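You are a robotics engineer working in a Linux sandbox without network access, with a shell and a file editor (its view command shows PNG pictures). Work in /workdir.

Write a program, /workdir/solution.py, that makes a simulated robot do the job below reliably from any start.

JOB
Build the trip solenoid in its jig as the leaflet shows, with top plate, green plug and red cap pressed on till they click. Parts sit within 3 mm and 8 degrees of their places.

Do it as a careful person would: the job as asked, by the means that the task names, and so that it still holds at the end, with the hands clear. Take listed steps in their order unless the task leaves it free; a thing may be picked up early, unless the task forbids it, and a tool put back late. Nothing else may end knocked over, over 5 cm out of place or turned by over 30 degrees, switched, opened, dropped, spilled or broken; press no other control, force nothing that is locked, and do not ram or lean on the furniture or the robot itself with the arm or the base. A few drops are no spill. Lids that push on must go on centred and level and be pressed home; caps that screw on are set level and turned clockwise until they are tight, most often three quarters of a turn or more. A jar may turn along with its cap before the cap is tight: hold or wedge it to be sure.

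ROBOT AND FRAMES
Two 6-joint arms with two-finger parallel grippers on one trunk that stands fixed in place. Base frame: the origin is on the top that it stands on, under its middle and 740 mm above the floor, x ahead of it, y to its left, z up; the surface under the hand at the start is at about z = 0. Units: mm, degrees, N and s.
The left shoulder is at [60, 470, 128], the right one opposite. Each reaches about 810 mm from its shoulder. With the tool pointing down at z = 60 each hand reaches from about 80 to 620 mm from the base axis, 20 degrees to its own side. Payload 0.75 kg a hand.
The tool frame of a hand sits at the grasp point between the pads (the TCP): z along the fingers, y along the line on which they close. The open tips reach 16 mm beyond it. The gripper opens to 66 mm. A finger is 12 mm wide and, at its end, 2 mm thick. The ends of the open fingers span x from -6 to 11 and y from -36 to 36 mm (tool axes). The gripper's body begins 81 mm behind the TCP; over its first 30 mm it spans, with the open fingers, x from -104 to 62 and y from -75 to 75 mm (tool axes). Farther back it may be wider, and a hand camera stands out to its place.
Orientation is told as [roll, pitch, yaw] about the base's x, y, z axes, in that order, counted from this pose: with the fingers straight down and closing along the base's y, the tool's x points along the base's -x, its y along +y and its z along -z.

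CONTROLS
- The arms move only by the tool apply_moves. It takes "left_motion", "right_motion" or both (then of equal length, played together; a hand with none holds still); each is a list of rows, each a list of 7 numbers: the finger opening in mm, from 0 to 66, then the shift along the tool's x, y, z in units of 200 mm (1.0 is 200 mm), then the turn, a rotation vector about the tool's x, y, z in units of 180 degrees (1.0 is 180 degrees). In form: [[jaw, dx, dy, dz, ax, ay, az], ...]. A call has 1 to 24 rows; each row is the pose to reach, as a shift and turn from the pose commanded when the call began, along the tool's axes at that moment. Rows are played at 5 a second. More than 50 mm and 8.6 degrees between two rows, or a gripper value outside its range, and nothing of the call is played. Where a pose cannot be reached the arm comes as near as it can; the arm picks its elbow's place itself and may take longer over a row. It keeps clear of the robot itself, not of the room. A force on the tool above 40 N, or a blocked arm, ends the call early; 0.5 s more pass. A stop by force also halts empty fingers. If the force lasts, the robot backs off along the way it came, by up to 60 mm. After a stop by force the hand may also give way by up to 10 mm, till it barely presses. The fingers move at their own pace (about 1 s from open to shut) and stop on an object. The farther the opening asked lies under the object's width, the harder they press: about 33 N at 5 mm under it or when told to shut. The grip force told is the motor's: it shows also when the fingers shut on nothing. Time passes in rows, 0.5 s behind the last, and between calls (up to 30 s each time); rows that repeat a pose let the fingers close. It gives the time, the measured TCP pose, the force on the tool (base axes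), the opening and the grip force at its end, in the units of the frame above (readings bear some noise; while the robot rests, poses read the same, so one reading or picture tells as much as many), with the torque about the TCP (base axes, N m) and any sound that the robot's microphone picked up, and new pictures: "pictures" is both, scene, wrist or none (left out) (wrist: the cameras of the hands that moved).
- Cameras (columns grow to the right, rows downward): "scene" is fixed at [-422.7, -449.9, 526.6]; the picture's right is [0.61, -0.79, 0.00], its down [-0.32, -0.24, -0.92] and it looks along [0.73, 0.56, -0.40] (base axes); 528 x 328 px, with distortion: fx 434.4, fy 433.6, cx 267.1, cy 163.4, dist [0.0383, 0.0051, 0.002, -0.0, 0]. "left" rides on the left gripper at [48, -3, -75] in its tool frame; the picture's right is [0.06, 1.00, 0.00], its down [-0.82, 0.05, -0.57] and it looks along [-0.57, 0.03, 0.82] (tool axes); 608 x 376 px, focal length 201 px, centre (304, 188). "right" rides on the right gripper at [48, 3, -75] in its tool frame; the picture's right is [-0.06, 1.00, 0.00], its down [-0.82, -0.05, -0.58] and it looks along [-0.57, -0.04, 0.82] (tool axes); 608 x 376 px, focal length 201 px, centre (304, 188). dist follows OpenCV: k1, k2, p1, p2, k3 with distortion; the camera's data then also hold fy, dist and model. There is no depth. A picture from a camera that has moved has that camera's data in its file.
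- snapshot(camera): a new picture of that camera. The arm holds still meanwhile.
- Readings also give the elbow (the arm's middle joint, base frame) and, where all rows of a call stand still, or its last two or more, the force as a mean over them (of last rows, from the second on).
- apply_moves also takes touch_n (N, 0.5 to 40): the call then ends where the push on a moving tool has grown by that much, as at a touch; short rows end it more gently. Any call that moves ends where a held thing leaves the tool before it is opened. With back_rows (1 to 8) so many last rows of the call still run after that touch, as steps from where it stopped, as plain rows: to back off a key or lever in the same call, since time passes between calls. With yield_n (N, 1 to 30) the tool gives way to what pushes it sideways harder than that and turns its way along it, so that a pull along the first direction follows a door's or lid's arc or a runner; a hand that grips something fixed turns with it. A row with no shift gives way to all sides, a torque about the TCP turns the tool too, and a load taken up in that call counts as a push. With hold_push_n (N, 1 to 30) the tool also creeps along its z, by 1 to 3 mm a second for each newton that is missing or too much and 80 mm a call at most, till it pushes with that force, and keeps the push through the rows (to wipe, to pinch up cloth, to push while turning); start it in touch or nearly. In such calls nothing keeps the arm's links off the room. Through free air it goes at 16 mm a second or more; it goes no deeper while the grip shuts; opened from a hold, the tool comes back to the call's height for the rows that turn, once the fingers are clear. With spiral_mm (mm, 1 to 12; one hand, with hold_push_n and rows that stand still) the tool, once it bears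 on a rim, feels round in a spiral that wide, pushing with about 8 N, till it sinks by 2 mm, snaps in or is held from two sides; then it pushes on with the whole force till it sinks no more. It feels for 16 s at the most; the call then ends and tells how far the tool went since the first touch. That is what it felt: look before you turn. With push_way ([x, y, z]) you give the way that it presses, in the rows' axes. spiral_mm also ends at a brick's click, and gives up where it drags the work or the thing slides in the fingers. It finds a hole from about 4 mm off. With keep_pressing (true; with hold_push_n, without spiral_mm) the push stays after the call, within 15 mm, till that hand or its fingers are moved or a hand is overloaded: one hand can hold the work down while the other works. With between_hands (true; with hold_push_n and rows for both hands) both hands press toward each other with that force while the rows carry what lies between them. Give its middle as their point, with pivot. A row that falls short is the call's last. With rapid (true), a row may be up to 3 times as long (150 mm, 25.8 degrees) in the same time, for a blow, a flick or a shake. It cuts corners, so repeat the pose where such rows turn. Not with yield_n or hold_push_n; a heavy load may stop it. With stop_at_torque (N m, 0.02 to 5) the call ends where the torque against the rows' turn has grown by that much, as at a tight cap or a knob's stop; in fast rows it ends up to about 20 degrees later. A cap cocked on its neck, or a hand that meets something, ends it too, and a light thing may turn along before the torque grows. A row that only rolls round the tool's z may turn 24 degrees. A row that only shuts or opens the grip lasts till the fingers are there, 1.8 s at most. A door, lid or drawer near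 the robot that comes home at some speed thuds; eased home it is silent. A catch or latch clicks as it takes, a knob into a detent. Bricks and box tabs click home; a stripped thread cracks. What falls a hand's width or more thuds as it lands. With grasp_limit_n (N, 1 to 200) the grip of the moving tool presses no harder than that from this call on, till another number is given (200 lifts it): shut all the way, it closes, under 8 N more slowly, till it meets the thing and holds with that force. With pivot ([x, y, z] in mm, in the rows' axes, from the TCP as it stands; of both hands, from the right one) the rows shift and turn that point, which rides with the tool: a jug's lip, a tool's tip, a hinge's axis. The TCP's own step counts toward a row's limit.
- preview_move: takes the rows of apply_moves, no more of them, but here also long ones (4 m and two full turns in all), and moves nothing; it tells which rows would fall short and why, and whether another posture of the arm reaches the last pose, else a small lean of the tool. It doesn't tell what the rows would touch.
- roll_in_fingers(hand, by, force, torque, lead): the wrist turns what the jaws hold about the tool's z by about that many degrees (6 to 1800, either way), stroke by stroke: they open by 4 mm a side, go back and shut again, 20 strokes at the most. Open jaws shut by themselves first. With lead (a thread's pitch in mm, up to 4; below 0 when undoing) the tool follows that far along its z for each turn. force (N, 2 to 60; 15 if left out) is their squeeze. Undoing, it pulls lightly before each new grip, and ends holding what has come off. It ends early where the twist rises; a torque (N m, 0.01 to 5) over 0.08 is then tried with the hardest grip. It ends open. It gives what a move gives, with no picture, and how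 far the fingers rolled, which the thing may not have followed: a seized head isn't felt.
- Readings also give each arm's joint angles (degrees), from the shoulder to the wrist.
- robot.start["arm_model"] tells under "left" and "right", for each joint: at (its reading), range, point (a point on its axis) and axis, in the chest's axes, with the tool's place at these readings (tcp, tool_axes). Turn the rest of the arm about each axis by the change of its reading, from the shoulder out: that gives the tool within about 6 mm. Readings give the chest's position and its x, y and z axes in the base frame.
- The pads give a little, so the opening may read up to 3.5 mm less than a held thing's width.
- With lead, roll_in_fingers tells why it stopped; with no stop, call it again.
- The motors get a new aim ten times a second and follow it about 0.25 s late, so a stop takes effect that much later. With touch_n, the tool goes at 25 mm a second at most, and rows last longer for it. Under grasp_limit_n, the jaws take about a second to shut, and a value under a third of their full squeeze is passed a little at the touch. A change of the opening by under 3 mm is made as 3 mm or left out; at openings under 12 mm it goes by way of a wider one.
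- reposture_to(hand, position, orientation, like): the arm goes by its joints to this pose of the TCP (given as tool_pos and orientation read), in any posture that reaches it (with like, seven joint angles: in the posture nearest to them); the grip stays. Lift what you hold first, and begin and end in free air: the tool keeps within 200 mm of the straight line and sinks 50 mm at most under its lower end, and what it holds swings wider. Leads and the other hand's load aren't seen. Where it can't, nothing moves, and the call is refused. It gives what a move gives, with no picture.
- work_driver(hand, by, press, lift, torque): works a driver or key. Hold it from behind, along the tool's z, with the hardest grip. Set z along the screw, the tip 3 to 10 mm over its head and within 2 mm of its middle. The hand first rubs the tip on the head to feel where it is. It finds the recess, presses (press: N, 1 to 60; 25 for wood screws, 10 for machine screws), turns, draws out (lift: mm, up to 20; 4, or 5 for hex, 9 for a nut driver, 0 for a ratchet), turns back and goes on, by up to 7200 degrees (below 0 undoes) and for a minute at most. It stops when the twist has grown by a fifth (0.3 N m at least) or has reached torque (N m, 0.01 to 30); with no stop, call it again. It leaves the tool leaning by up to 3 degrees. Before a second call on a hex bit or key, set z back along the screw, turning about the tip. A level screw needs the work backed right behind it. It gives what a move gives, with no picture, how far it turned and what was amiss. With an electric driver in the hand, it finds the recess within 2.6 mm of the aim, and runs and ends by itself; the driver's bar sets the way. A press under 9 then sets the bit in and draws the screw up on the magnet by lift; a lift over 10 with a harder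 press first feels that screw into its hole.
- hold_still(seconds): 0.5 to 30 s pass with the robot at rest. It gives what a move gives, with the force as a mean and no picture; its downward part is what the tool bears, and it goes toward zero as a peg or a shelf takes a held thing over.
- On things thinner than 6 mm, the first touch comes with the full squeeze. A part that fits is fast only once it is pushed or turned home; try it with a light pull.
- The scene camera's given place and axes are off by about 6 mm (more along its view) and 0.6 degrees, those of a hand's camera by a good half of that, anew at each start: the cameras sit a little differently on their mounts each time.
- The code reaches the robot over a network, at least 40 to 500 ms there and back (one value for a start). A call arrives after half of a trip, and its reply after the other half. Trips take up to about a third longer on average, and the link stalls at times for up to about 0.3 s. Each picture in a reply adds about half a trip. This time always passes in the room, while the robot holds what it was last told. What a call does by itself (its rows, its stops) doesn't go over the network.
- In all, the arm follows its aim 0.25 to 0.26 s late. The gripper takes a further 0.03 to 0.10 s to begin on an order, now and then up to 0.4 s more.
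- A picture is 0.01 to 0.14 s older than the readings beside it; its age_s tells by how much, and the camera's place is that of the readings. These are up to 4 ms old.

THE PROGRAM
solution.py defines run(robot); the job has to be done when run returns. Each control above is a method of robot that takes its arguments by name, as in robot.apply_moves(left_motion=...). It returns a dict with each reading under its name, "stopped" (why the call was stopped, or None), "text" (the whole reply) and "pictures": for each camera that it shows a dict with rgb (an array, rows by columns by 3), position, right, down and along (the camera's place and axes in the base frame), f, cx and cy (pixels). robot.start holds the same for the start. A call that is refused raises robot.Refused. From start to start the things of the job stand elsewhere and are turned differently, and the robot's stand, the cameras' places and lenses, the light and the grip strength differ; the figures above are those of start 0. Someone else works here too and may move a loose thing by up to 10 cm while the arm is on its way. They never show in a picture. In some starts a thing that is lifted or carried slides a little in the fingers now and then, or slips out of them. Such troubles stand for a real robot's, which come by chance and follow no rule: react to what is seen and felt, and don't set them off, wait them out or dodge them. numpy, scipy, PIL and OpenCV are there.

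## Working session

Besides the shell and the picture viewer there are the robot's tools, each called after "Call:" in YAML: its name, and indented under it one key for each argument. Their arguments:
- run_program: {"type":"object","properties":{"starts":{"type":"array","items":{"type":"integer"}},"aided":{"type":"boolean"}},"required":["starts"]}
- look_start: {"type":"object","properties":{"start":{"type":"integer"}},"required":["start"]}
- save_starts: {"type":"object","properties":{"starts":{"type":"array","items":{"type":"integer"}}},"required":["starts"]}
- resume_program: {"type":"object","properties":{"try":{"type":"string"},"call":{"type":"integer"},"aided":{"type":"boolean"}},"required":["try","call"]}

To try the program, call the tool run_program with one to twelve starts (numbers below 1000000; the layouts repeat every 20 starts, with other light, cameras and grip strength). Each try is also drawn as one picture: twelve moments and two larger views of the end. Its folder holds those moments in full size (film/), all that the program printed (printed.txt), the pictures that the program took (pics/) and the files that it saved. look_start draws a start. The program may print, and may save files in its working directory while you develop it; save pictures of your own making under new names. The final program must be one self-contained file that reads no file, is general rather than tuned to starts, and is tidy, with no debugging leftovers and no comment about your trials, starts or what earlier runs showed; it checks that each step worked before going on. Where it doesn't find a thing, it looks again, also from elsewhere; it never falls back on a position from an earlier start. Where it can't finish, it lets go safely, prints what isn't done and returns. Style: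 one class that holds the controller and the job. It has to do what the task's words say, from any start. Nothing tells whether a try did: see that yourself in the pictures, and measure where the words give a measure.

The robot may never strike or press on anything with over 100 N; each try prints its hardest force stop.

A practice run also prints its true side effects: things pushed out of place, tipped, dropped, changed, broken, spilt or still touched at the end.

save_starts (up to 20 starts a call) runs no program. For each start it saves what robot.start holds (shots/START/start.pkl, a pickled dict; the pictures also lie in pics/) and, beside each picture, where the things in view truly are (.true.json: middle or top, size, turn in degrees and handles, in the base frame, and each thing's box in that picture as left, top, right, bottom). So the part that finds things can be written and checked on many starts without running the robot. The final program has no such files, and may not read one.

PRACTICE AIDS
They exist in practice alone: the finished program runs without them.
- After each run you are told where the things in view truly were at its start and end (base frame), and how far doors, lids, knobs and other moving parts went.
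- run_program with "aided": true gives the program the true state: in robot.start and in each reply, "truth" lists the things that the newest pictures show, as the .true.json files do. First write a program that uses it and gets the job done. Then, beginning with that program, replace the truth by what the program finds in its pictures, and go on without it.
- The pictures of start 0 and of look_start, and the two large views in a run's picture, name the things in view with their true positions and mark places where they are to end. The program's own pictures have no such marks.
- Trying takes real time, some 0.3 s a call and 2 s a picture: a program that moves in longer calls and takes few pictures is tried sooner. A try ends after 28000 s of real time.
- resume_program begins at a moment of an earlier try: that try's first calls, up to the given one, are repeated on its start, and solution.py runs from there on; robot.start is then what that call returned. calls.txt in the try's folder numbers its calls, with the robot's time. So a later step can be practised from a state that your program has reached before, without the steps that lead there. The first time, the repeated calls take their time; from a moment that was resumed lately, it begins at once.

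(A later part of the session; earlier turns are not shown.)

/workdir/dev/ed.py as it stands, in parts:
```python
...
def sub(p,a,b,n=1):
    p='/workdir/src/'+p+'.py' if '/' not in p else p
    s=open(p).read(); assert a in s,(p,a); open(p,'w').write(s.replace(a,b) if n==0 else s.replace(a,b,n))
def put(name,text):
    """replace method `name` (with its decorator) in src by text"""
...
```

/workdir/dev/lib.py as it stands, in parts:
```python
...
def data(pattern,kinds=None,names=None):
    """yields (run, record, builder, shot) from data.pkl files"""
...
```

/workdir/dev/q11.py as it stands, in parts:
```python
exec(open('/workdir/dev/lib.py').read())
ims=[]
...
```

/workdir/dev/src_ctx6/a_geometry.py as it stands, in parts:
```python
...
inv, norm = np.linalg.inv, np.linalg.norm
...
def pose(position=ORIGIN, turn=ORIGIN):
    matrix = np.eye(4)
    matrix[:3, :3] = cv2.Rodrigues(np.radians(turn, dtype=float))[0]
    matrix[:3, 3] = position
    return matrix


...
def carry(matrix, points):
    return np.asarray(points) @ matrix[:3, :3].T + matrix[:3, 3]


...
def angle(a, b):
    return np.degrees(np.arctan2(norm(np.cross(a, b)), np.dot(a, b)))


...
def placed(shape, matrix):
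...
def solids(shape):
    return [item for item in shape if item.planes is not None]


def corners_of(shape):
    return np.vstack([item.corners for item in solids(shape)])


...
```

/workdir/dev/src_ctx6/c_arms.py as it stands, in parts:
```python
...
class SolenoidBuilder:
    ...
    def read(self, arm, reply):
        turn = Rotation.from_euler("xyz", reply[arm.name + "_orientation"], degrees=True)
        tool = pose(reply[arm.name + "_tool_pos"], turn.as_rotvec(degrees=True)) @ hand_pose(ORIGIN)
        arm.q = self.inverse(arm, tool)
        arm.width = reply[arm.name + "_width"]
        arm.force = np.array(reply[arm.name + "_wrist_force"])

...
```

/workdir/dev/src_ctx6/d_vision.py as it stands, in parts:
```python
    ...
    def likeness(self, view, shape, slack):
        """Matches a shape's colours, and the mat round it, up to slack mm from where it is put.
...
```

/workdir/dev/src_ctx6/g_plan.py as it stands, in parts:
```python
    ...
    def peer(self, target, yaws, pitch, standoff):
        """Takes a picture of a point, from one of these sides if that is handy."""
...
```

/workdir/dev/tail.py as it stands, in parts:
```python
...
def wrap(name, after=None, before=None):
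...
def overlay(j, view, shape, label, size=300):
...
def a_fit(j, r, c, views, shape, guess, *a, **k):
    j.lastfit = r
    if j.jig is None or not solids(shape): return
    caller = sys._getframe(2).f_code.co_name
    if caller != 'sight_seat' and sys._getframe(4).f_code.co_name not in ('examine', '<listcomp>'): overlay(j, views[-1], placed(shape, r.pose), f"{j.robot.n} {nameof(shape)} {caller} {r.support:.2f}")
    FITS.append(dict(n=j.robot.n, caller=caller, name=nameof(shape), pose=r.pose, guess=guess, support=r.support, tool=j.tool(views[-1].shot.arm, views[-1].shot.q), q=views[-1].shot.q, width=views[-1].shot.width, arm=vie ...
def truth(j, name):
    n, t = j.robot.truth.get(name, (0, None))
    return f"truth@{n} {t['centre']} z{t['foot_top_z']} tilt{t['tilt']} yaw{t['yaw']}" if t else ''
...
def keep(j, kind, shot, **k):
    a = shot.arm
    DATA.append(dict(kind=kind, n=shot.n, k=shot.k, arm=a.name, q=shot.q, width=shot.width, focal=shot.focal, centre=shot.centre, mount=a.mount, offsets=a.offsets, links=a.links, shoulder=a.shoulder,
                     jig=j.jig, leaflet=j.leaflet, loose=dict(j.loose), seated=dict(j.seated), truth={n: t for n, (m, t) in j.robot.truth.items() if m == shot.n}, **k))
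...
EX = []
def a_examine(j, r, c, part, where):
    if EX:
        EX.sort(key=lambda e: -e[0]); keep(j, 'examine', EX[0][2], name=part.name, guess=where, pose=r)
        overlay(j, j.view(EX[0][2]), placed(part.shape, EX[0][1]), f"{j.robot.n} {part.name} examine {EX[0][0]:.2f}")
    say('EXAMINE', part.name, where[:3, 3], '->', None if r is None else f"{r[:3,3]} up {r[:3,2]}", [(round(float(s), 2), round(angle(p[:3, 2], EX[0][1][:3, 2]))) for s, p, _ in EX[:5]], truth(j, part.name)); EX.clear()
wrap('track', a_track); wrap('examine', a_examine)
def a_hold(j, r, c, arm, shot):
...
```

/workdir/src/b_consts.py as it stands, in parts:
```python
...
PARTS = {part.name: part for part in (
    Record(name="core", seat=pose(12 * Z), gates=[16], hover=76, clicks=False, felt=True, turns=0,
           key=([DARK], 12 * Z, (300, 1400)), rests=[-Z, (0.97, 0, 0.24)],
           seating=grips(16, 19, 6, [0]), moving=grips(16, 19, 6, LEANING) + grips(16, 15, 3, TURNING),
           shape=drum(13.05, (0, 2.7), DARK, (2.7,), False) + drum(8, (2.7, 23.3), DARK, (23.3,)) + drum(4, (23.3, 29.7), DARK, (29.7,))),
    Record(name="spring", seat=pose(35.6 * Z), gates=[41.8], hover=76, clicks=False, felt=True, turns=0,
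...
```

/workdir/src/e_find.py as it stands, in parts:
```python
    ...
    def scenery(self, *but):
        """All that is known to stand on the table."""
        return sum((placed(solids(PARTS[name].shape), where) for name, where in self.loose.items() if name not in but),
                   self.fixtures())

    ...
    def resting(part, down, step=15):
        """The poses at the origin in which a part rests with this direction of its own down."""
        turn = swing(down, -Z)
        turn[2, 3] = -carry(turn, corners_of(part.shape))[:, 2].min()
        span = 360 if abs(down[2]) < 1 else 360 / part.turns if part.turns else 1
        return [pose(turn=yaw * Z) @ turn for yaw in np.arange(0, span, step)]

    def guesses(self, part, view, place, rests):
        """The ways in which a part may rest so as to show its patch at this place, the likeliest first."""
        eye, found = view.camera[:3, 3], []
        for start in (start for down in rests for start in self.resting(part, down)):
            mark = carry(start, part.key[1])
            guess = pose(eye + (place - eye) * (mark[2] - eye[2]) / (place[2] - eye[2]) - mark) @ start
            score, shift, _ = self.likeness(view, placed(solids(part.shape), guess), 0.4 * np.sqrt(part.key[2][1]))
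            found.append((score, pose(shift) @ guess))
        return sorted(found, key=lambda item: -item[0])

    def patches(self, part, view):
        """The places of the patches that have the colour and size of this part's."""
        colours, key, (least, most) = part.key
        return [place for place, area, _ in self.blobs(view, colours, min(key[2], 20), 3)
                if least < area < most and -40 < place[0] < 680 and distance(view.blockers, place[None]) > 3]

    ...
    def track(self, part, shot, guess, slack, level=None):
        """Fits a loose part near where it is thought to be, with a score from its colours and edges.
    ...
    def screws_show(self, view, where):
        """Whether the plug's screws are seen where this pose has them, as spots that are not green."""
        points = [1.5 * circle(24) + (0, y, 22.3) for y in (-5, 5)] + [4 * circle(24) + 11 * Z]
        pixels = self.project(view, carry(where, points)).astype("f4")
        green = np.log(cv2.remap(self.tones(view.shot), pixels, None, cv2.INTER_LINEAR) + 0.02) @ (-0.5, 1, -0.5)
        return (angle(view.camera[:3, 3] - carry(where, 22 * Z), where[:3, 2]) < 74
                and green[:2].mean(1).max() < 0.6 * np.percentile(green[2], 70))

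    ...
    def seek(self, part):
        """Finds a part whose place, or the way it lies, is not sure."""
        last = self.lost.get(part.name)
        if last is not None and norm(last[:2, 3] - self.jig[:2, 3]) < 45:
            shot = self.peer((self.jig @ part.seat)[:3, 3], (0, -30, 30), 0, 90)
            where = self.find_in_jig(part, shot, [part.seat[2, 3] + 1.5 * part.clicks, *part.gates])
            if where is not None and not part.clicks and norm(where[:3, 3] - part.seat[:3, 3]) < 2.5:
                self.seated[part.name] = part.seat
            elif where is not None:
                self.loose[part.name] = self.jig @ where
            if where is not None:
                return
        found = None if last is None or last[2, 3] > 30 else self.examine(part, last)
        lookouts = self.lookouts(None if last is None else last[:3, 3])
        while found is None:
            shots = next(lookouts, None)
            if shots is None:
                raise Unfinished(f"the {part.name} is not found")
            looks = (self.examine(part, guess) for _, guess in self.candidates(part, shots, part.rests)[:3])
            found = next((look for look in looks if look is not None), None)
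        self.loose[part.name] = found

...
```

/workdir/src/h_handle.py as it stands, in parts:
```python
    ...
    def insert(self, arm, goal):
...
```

View /workdir/pics/m.png

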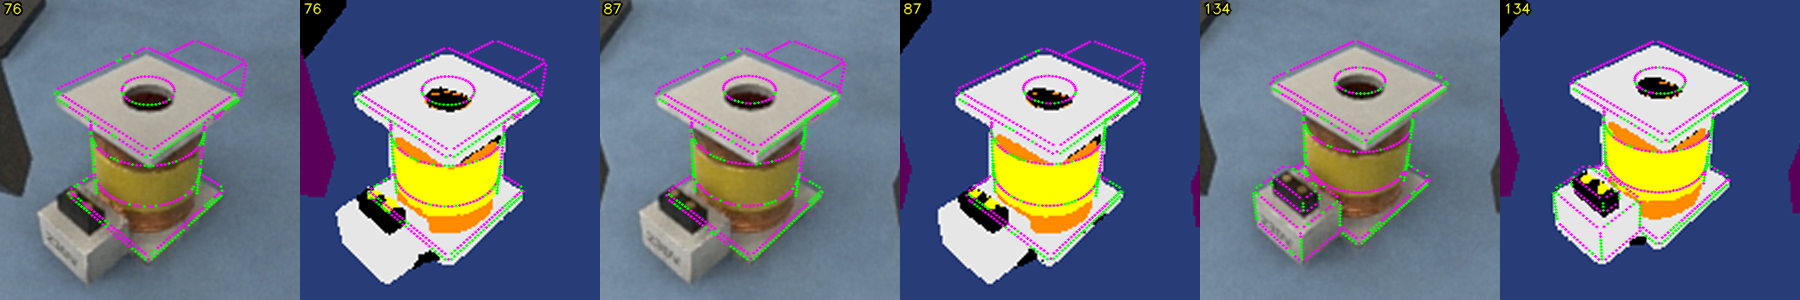

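```bash
cd /workdir && cat > /tmp/e.py <<'E'
import sys; sys.path.insert(0,'/workdir/dev')
from ed import *
put('guesses','''
    def guesses(self, part, view, place, rests):
        """The ways in which a part may rest so as to show its patch at this place, the likeliest first."""
        eye, found, size = view.camera[:3, 3], [], np.sqrt(part.key[2][1])
        for start in (start for down in rests for start in self.resting(part, down)):
            mark = carry(start, part.key[1])
            guess = pose(eye + (place - eye) * (mark[2] - eye[2]) / (place[2] - eye[2]) - mark) @ start
            for slack in (0.4 * size, 0.12 * size):
                score, shift, _ = self.likeness(view, placed(solids(part.shape), guess), slack)
                guess = pose(shift) @ guess
            found.append((score, guess))
        return sorted(found, key=lambda item: -item[0])
''')
put('examine','''
    def glance(self, part, where, facing=None):
        """Looks across a part's corner, toward a given point if there is one.

        Gives the view, and the fits of the ways in which the part may rest near this pose, the best first.
        """
        middle, level = carry(where, corners_of(part.shape).mean(0)), where[:2, abs(where[2, :3]).argmin()]
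        yaws = np.degrees(np.arctan2(level[1], level[0])) + np.arange(45, 360, 90)
        if facing is not None:
            yaws = [max(yaws, key=lambda yaw: carry(pose(turn=yaw * Z), X) @ (facing - middle))]
        view = self.view(self.peer(middle, yaws, -20, 55), self.scenery(part.name))
        places = [place for place in self.patches(part, view) if norm((place - middle)[:2]) < 45]
        fits = [self.track(part, view.shot, guess, 7) for place in places for down in part.rests
                for _, guess in self.guesses(part, view, place, [down])[:3]]
        return view, sorted((found for found in fits if found.score > 0.3), key=lambda found: -found.score)

    @staticmethod
    def grounded(part, where):
        return pose(-carry(where, corners_of(part.shape))[:, 2].min() * Z) @ where

    def examine(self, part, where):
        """Tells from looks from the side and from above how a part lies near this pose; None if it does not."""
        _, fits = self.glance(part, where)
        if not fits:
            return None
        shot = self.peer(carry(fits[0].pose, corners_of(part.shape).mean(0)), range(0, 360, 45), 22, 55)
        for found in fits:
            again = self.track(part, shot, self.grounded(part, found.pose), 7)
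            usual = angle(carry(found.pose, part.rests[0]) - found.pose[:3, 3], -Z) < 20
            found.pose, found.score = again.pose, found.score * again.score * (1.25 if usual else 1)
        best = max(fits, key=lambda found: found.score)
        return self.grounded(part, best.pose) if best.score > 0.1 else None

    def examine_plug(self, plug, where):
        """Tells how the plug lies near this pose, by looking for its screws from two sides; None if it does not."""
        found = facing = None
        for _ in range(2):
            view, fits = self.glance(plug, where, facing)
            if not fits:
                break
            found = where = self.grounded(plug, fits[0].pose)
            for turn in (pose(11 * Z, degrees * X) @ pose(-11 * Z) for degrees in (0, 90, 180, 270)):
                if self.screws_show(view, fits[0].pose @ turn):
                    return where @ turn
            facing = view.camera[:3, 3]
        return found
''')
sub('e_find','''        found = None if last is None or last[2, 3] > 30 else self.examine(part, last)''','''        examine = self.examine_plug if part.name == "plug" else self.examine
        found = None if last is None or last[2, 3] > 30 else examine(part, last)''')
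sub('e_find','looks = (self.examine(part, guess)','looks = (examine(part, guess)')
sub('/workdir/dev/tail.py',"wrap('examine', a_examine)","wrap('examine', a_examine); wrap('examine_plug', a_examine)")
sub('/workdir/dev/tail.py',"not in ('examine', '<listcomp>')","not in ('examine', 'glance', '<listcomp>')")
sub('/workdir/dev/tail.py','''        EX.sort(key=lambda e: -e[0]); keep(j, 'examine', EX[0][2], name=part.name, guess=where, pose=r)
        overlay(j, j.view(EX[0][2]), placed(part.shape, EX[0][1]), f"{j.robot.n} {part.name} examine {EX[0][0]:.2f}")
''','''        for shot in {id(e[2]): e[2] for e in EX}.values():
            keep(j, 'examine', shot, name=part.name, guess=where, pose=r)
            if r is not None: overlay(j, j.view(shot), placed(part.shape, r), f"{j.robot.n} {part.name} examine")
        EX.sort(key=lambda e: -e[0])
''')
sub('/workdir/dev/tail.py','''[(round(float(s), 2), round(angle(p[:3, 2], EX[0][1][:3, 2]))) for s, p, _ in EX[:5]]''','''[{round(angle(p[:3, 2], Z) / 90): round(float(s), 2) for s, p, sh in EX[::-1] if sh.n == n} for n in sorted({e[2].n for e in EX})]''')
E
python /tmp/e.py; grep -n "behind" dev/src_ctx6/e_find.py; cat > dev/q12.py <<'E'
exec(open('/workdir/dev/lib.py').read())
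for run,d,j,shot in data('029_* 025_*',['examine']):
    if d.name=='plug' or d.name not in d.truth: continue
    part=PARTS[d.name]; j.peer=lambda *a:shot; t=time.time()
    view,fits=j.glance(part,d.guess)
    print(run,d.n,d.name,'true tilt',d.truth[d.name]['tilt'],{round(angle(f.pose[:3,2],Z)/90):round(float(f.score),2) for f in fits[::-1]},round(time.time()-t,1))
E
python dev/q12.py | head -40
```

```text
127:        behind = None
132:            if behind is not None:
133:                yaws = [max(yaws, key=lambda yaw: carry(pose(turn=yaw * Z), X) @ -behind)]
140:                return None if behind is None else where
147:            behind = middle - view.camera[:3, 3]
025_start14 41 core true tilt 0 {1: 0.33, 0: 0.72} 0.7
025_start15 35 core true tilt 0 {1: 0.32, 0: 0.66} 0.7
025_start15 343 cap true tilt 0 {2: 0.52, 1: 0.56, 0: 0.84} 0.7
025_start15 397 cap true tilt 0 {1: 0.55, 2: 0.52, 0: 0.82} 0.7
025_start15 453 cap true tilt 0 {1: 0.54, 2: 0.51, 0: 0.77} 0.8
025_start15 528 cap true tilt 0 {2: 0.53, 1: 0.58, 0: 0.83} 0.8
025_start15 585 cap true tilt 0 {1: 0.6, 2: 0.53, 0: 0.84} 0.8
025_start15 634 cap true tilt 0 {1: 0.56, 2: 0.52, 0: 0.8} 0.8
025_start15 697 cap true tilt 0 {2: 0.53, 1: 0.62, 0: 0.76} 0.8
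025_start19 70 spring true tilt 0 {1: 0.46, 0: 0.63} 0.7
025_start19 117 coil true tilt 0 {2: 0.53, 0: 0.66} 4.1
025_start4 50 core true tilt 0 {1: 0.35, 0: 0.64} 0.7
029_start0 71 spring true tilt 0 {0: 0.59, 1: 0.69} 0.7
029_start0 214 spring true tilt 90 {1: 0.58, 0: 0.42} 0.7
029_start11 139 plate true tilt 0 {2: 0.49, 0: 0.85} 1.1
029_start13 32 core true tilt 0 {1: 0.38, 0: 0.69} 0.7
029_start2 76 coil true tilt 0 {0: 0.73, 2: 0.58} 4.4
029_start2 87 coil true tilt 0 {0: 0.69, 2: 0.56} 4.1
029_start2 99 coil true tilt 0 {2: 0.6, 0: 0.73} 4.4
029_start2 111 coil true tilt 0 {2: 0.55, 0: 0.7} 4.3
029_start2 122 coil true tilt 0 {0: 0.75, 2: 0.62} 4.4
029_start2 134 coil true tilt 0 {2: 0.57, 0: 0.71} 4.3
```

```bash
cd /workdir && wc -l src/*.py && cat dev/build.sh && cat dev/tail.py && cat dev/body1* 
```

```text
  238 src/a_geometry.py
   98 src/b_consts.py
  181 src/c_arms.py
  255 src/d_vision.py
  226 src/e_find.py
  103 src/f_motion.py
  104 src/g_plan.py
  250 src/h_handle.py
  120 src/i_job.py
 1575 total
#!/bin/bash
# usage: build.sh BODY [RUN CALL]
cd /workdir
if [ -n "$2" ]; then R="('$2', $3)"; else R=None; fi
(cat src/*.py dev/tail.py; echo "RESUME = $R"; cat dev/$1.py) > solution.py
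python -m py_compile solution.py

import pickle, time, os, sys, functools, traceback
np.set_printoptions(precision=2, suppress=True, linewidth=200)
class Rec:
    def __init__(s, robot):
        s.r = robot; s.start = robot.start; s.Refused = robot.Refused; s.n = 0; s.last = robot.start; s.truth = {}; s.text = []
    def __getattr__(s, name):
        def call(**kw):
            res = getattr(s.r, name)(**kw); s.n += 1
            if 't' in res: s.last = res
            for t in res.get('truth', []): s.truth[t['name'].split()[-1]] = (s.n, t)
            odd = [l for l in res['text'].split('\n') if not l.startswith(('t:', 'left_', 'right_', 'chest', 'left joints', 'right joints', 'stops so far'))]
            if odd and name != 'snapshot': say('   TEXT', ' / '.join(odd)[:400])
            return res
        return call
J = None; DEPTH = [0]; LOG = []; OV = []
def say(*a):
    line = f"[{J.robot.n if J else 0}] " + ' ' * DEPTH[0] + ' '.join(str(x) for x in a); LOG.append(line)
    with open('trace.txt', 'a') as f: f.write(line + '\n')
def wrap(name, after=None, before=None):
    f = getattr(SolenoidBuilder, name)
    @functools.wraps(f)
    def g(self, *a, **k):
        ctx = before(self, *a, **k) if before else None
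        DEPTH[0] += 1
        try: r = f(self, *a, **k)
        except Setback as e: DEPTH[0] -= 1; say(name, 'SETBACK', e); raise
        DEPTH[0] -= 1
        if after: after(self, r, ctx, *a, **k)
        return r
    setattr(SolenoidBuilder, name, g)
def overlay(j, view, shape, label, size=300):
    P, uv, n = j.outline(view, shape)
    if not len(uv): return
    off, g = j.nearest_edges(j.smoothed(view.shot), uv, n, 1.5)
    u, v = (uv.max(0) + uv.min(0)) / 2; half = (uv.max(0) - uv.min(0)).max() * .62 + 8; sc = size / 2 / half
    M = np.array([[-sc, 0, (u + half) * sc], [0, -sc, (v + half) * sc]], float)
    im = cv2.warpAffine((255 * (view.shot.rgb / 255.) ** .75).astype('uint8'), M, (size, size), flags=cv2.INTER_CUBIC)
    for p, o, gg in zip(uv, off, g):
        a = M @ [*p, 1]; cv2.circle(im, (int(a[0] * 16), int(a[1] * 16)), 10, (0, 255, 0) if abs(o) < .7 and gg > .017 else (255, 0, 255), -1, cv2.LINE_AA, 4)
    for c, w in (((0, 0, 0), 3), ((255, 255, 0), 1)): cv2.putText(im, label, (3, 13), 0, .45, c, w, cv2.LINE_AA)
    os.makedirs('ov', exist_ok=True); OV.append(0); cv2.imwrite(f'ov/{j.robot.n:04d}_{len(OV):03d}_{label.split()[1]}.jpg', im[..., ::-1])
FITS = []
def nameof(shape): return next((p.name for p in PARTS.values() if p.shape is shape), 'jig')
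def a_fit(j, r, c, views, shape, guess, *a, **k):
    j.lastfit = r
    if j.jig is None or not solids(shape): return
    caller = sys._getframe(2).f_code.co_name
    if caller != 'sight_seat' and sys._getframe(4).f_code.co_name not in ('examine', 'glance', '<listcomp>'): overlay(j, views[-1], placed(shape, r.pose), f"{j.robot.n} {nameof(shape)} {caller} {r.support:.2f}")
    FITS.append(dict(n=j.robot.n, caller=caller, name=nameof(shape), pose=r.pose, guess=guess, support=r.support, tool=j.tool(views[-1].shot.arm, views[-1].shot.q), q=views[-1].shot.q, width=views[-1].shot.width, arm=views[-1].shot.arm.name, mount=views[-1].shot.arm.mount))
def truth(j, name):
    n, t = j.robot.truth.get(name, (0, None))
    return f"truth@{n} {t['centre']} z{t['foot_top_z']} tilt{t['tilt']} yaw{t['yaw']}" if t else ''
def heldtxt(T): return f"{T[:3,3]} axis {np.degrees(T[:2,2])}"
def snapshot_state(j, tag):
    state = {k: v for k, v in j.__dict__.items() if k not in ('robot',)}
    pickle.dump(state, open(f'state_{j.robot.n}.pkl', 'wb')); say('STATE', tag, j.robot.n, 't', j.robot.last['t'])
wrap('fit', a_fit)
DATA = []
def keep(j, kind, shot, **k):
    a = shot.arm
    DATA.append(dict(kind=kind, n=shot.n, k=shot.k, arm=a.name, q=shot.q, width=shot.width, focal=shot.focal, centre=shot.centre, mount=a.mount, offsets=a.offsets, links=a.links, shoulder=a.shoulder,
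                     jig=j.jig, leaflet=j.leaflet, loose=dict(j.loose), seated=dict(j.seated), truth={n: t for n, (m, t) in j.robot.truth.items() if m == shot.n}, **k))
SHOTS = []
def a_shot(j, r, c, *a, **k): r.n = j.robot.n; r.k = len(SHOTS); SHOTS.append(0)
wrap('shot', a_shot)
def a_track(j, r, c, part, shot, guess, slack, level=None):
    if slack != 7:
        keep(j, 'track', shot, name=part.name, guess=guess, slack=slack, level=level, pose=r.pose, score=r.score)
        say('track', part.name, f"{r.pose[:3,3]} moved {gap(guess, r.pose)[[0,1,2,5]]} score {r.score:.2f} sup {r.support:.2f}/{r.count}", truth(j, part.name))
    else: EX.append((r.score, r.pose, shot))
EX = []
def a_examine(j, r, c, part, where):
    if EX:
        for shot in {id(e[2]): e[2] for e in EX}.values():
            keep(j, 'examine', shot, name=part.name, guess=where, pose=r)
            if r is not None: overlay(j, j.view(shot), placed(part.shape, r), f"{j.robot.n} {part.name} examine")
        EX.sort(key=lambda e: -e[0])
    say('EXAMINE', part.name, where[:3, 3], '->', None if r is None else f"{r[:3,3]} up {r[:3,2]}", [{round(angle(p[:3, 2], Z) / 90): round(float(s), 2) for s, p, sh in EX[::-1] if sh.n == n} for n in sorted({e[2].n for e in EX})], truth(j, part.name)); EX.clear()
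wrap('track', a_track); wrap('examine', a_examine); wrap('examine_plug', a_examine)
def a_hold(j, r, c, arm, shot):
    keep(j, 'hold', shot, name=arm.held.part.name, guess=c, pose=arm.held.pose, taken=arm.held.taken)
    say('hold', f"w{arm.width}", heldtxt(arm.held.pose), 'd', gap(c, arm.held.pose), f"sup {r[1].support:.2f}/{r[1].count}", truth(j, arm.held.part.name))
wrap('check_hold', a_hold, lambda j, arm, shot: arm.held.pose)
def a_slide(j, r, c, arm, shot):
    DATA[-1]['pose'] = arm.held.pose
    if j.lastfit.pose is arm.held.pose: say('SLID', heldtxt(arm.held.pose), 'd', gap(c, arm.held.pose), f"sup {j.lastfit.support:.2f}")
wrap('check_slide', a_slide, lambda j, arm, shot: arm.held.pose); wrap('shift_to_top', lambda j, *a: say('THUMB'))
wrap('sight_jig', lambda j, r, c, shot, *a, **k: j.jig is not None and setattr(j, 'sj', (r, f"sup {j.lastfit.support:.2f}/{j.lastfit.count}")))
wrap('sight_seat', lambda j, r, c, shot, *a, **k: say('jig', None if r is None else f"{gap(j.jig, r, 50 * Z)} yoke {gap(j.sj[0], r)[[0, 1, 5]]} {j.lastfit.support:.2f}", j.sj[1]))
def a_injig(j, r, c, part, shot, heights):
    keep(j, 'injig', shot, name=part.name, pose=r)
    say('INJIG', part.name, None if r is None else gap(part.seat, r), [round(float(f["support"]), 2) for f in FITS[-len(heights):]], truth(j, part.name))
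wrap('find_in_jig', a_injig)
wrap('candidates', lambda j, r, c, part, shots, rests, *a: (len(shots) > 1 or (r and norm(r[0][1][:2, 3] - j.loose.get(part.name, r[0][1])[:2, 3]) > 30)) and say('cand', part.name, [(round(float(s), 2), *p[:2, 3].round().astype(int).tolist()) for s, p in r[:4]]))
wrap('settle', lambda j, r, c, arm, goal, point, tol: j.robot.n > c[1] and say('settle', c[0][:3], '->', gap(j.tool(arm), goal, point), j.robot.n - c[1], 'calls'), lambda j, arm, goal, point, tol: (gap(j.tool(arm), goal, point), j.robot.n))
wrap('descend', lambda j, r, c, arm, goal: say('descend', f"{c:.1f} to {goal[2,3]:.1f} short {r:.1f} xy", gap(goal, j.tool(arm) @ arm.held.pose)[[0, 1, 3, 4, 5]], 'F', arm.force), lambda j, arm, goal: j.foot(arm)[2])
wrap('feel', lambda j, r, c, arm, seat, gate: say('FEEL', arm.held.part.name, gap(c, arm.held.pose)[:3], f'rise {seat.rise:.2f}'), lambda j, arm, *a: arm.held.pose)
wrap('thread', lambda j, r, c, arm, seat, gate: say('THREAD', arm.held.part.name, f"{gate:.0f} at {j.height(arm, seat):.1f} calls", j.robot.n - c), lambda j, arm, *a: j.robot.n)
wrap('feed', lambda j, r, c, arm, seat, goal: j.robot.n > c and say('feed', f"{goal:.0f} at {j.height(arm, seat):.1f} calls", j.robot.n - c, gap(j.above(seat, goal), j.tool(arm) @ arm.held.pose)[[0, 1, 3, 4, 5]], 'F', arm.force), lambda j, arm, *a: j.robot.n)
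wrap('lean', lambda j, r, c, arm, rest, point, force: say('lean', force, 'moved', gap(c, j.tool(arm), point)[:3], 'F', arm.force, 'w', arm.width), lambda j, arm, *a: j.tool(arm))
wrap('travel', lambda j, r, c, arm, goal, *a, **k: say('travel', arm.name, goal[:3, 3], 'err', gap(j.tool(arm), goal)[:3]))
wrap('plan', lambda j, r, c, part, *a, **k: say('PLAN', part.name, None) if r is None else say('PLAN', part.name, r.arm.name, 'seats' if r.seats else r.goal[:3, 3], f"cost {r.cost:.1f} tilt {angle((r.start @ r.grip.tool)[:3,2], -Z):.0f}"))
wrap('let_go', lambda j, r, c, arm, *a, **k: say('let_go', c, truth(j, c)), lambda j, arm, *a, **k: arm.held.part.name)
wrap('install', None, lambda j, part: part.name in j.seated or snapshot_state(j, part.name))
wrap('calibrate_joints', lambda j, r, c: len(j.seated) and say('CALIB', j.jig[:2, 3], j.arms[0].offsets, j.arms[1].offsets, len(j.sightings)))
wrap('screws_show', lambda j, r, *a: r and say('screws show')); wrap('advance'); wrap('recover')
MOVES = []
wrap('play', lambda j, r, c, arm, aims, *a, **k: MOVES.append((j.robot.n, arm.name, c[0], c[1], np.array(aims), arm.q, np.r_[arm.force, j.robot.last[arm.name + '_moment']], arm.sag, arm.friction, [f.name for f in traceback.extract_stack()[-12:] if f.name not in ('g', '<lambda>', '<genexpr>')])), lambda j, arm, *a, **k: (arm.q, arm.aim))
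def run(robot):
    global J
    J = j = SolenoidBuilder.__new__(SolenoidBuilder) if RESUME else SolenoidBuilder(Rec(robot)); t0 = time.process_time()
    if RESUME:
        j.robot = Rec(robot)
        j.__dict__.update(pickle.load(open(f'/workdir/runs/{RESUME[0]}/state_{RESUME[1]}.pkl', 'rb'))); j.robot.n = RESUME[1]
    try: body(j)
    except Exception: say(traceback.format_exc()); print(traceback.format_exc()[-600:])
    pickle.dump((DATA, MOVES), open('data.pkl', 'wb'))
    print('calls', j.robot.n, 't', j.robot.last['t'], 'cpu', round(time.process_time() - t0), 'seated', list(j.seated))
def body(j):
    j.build()
```

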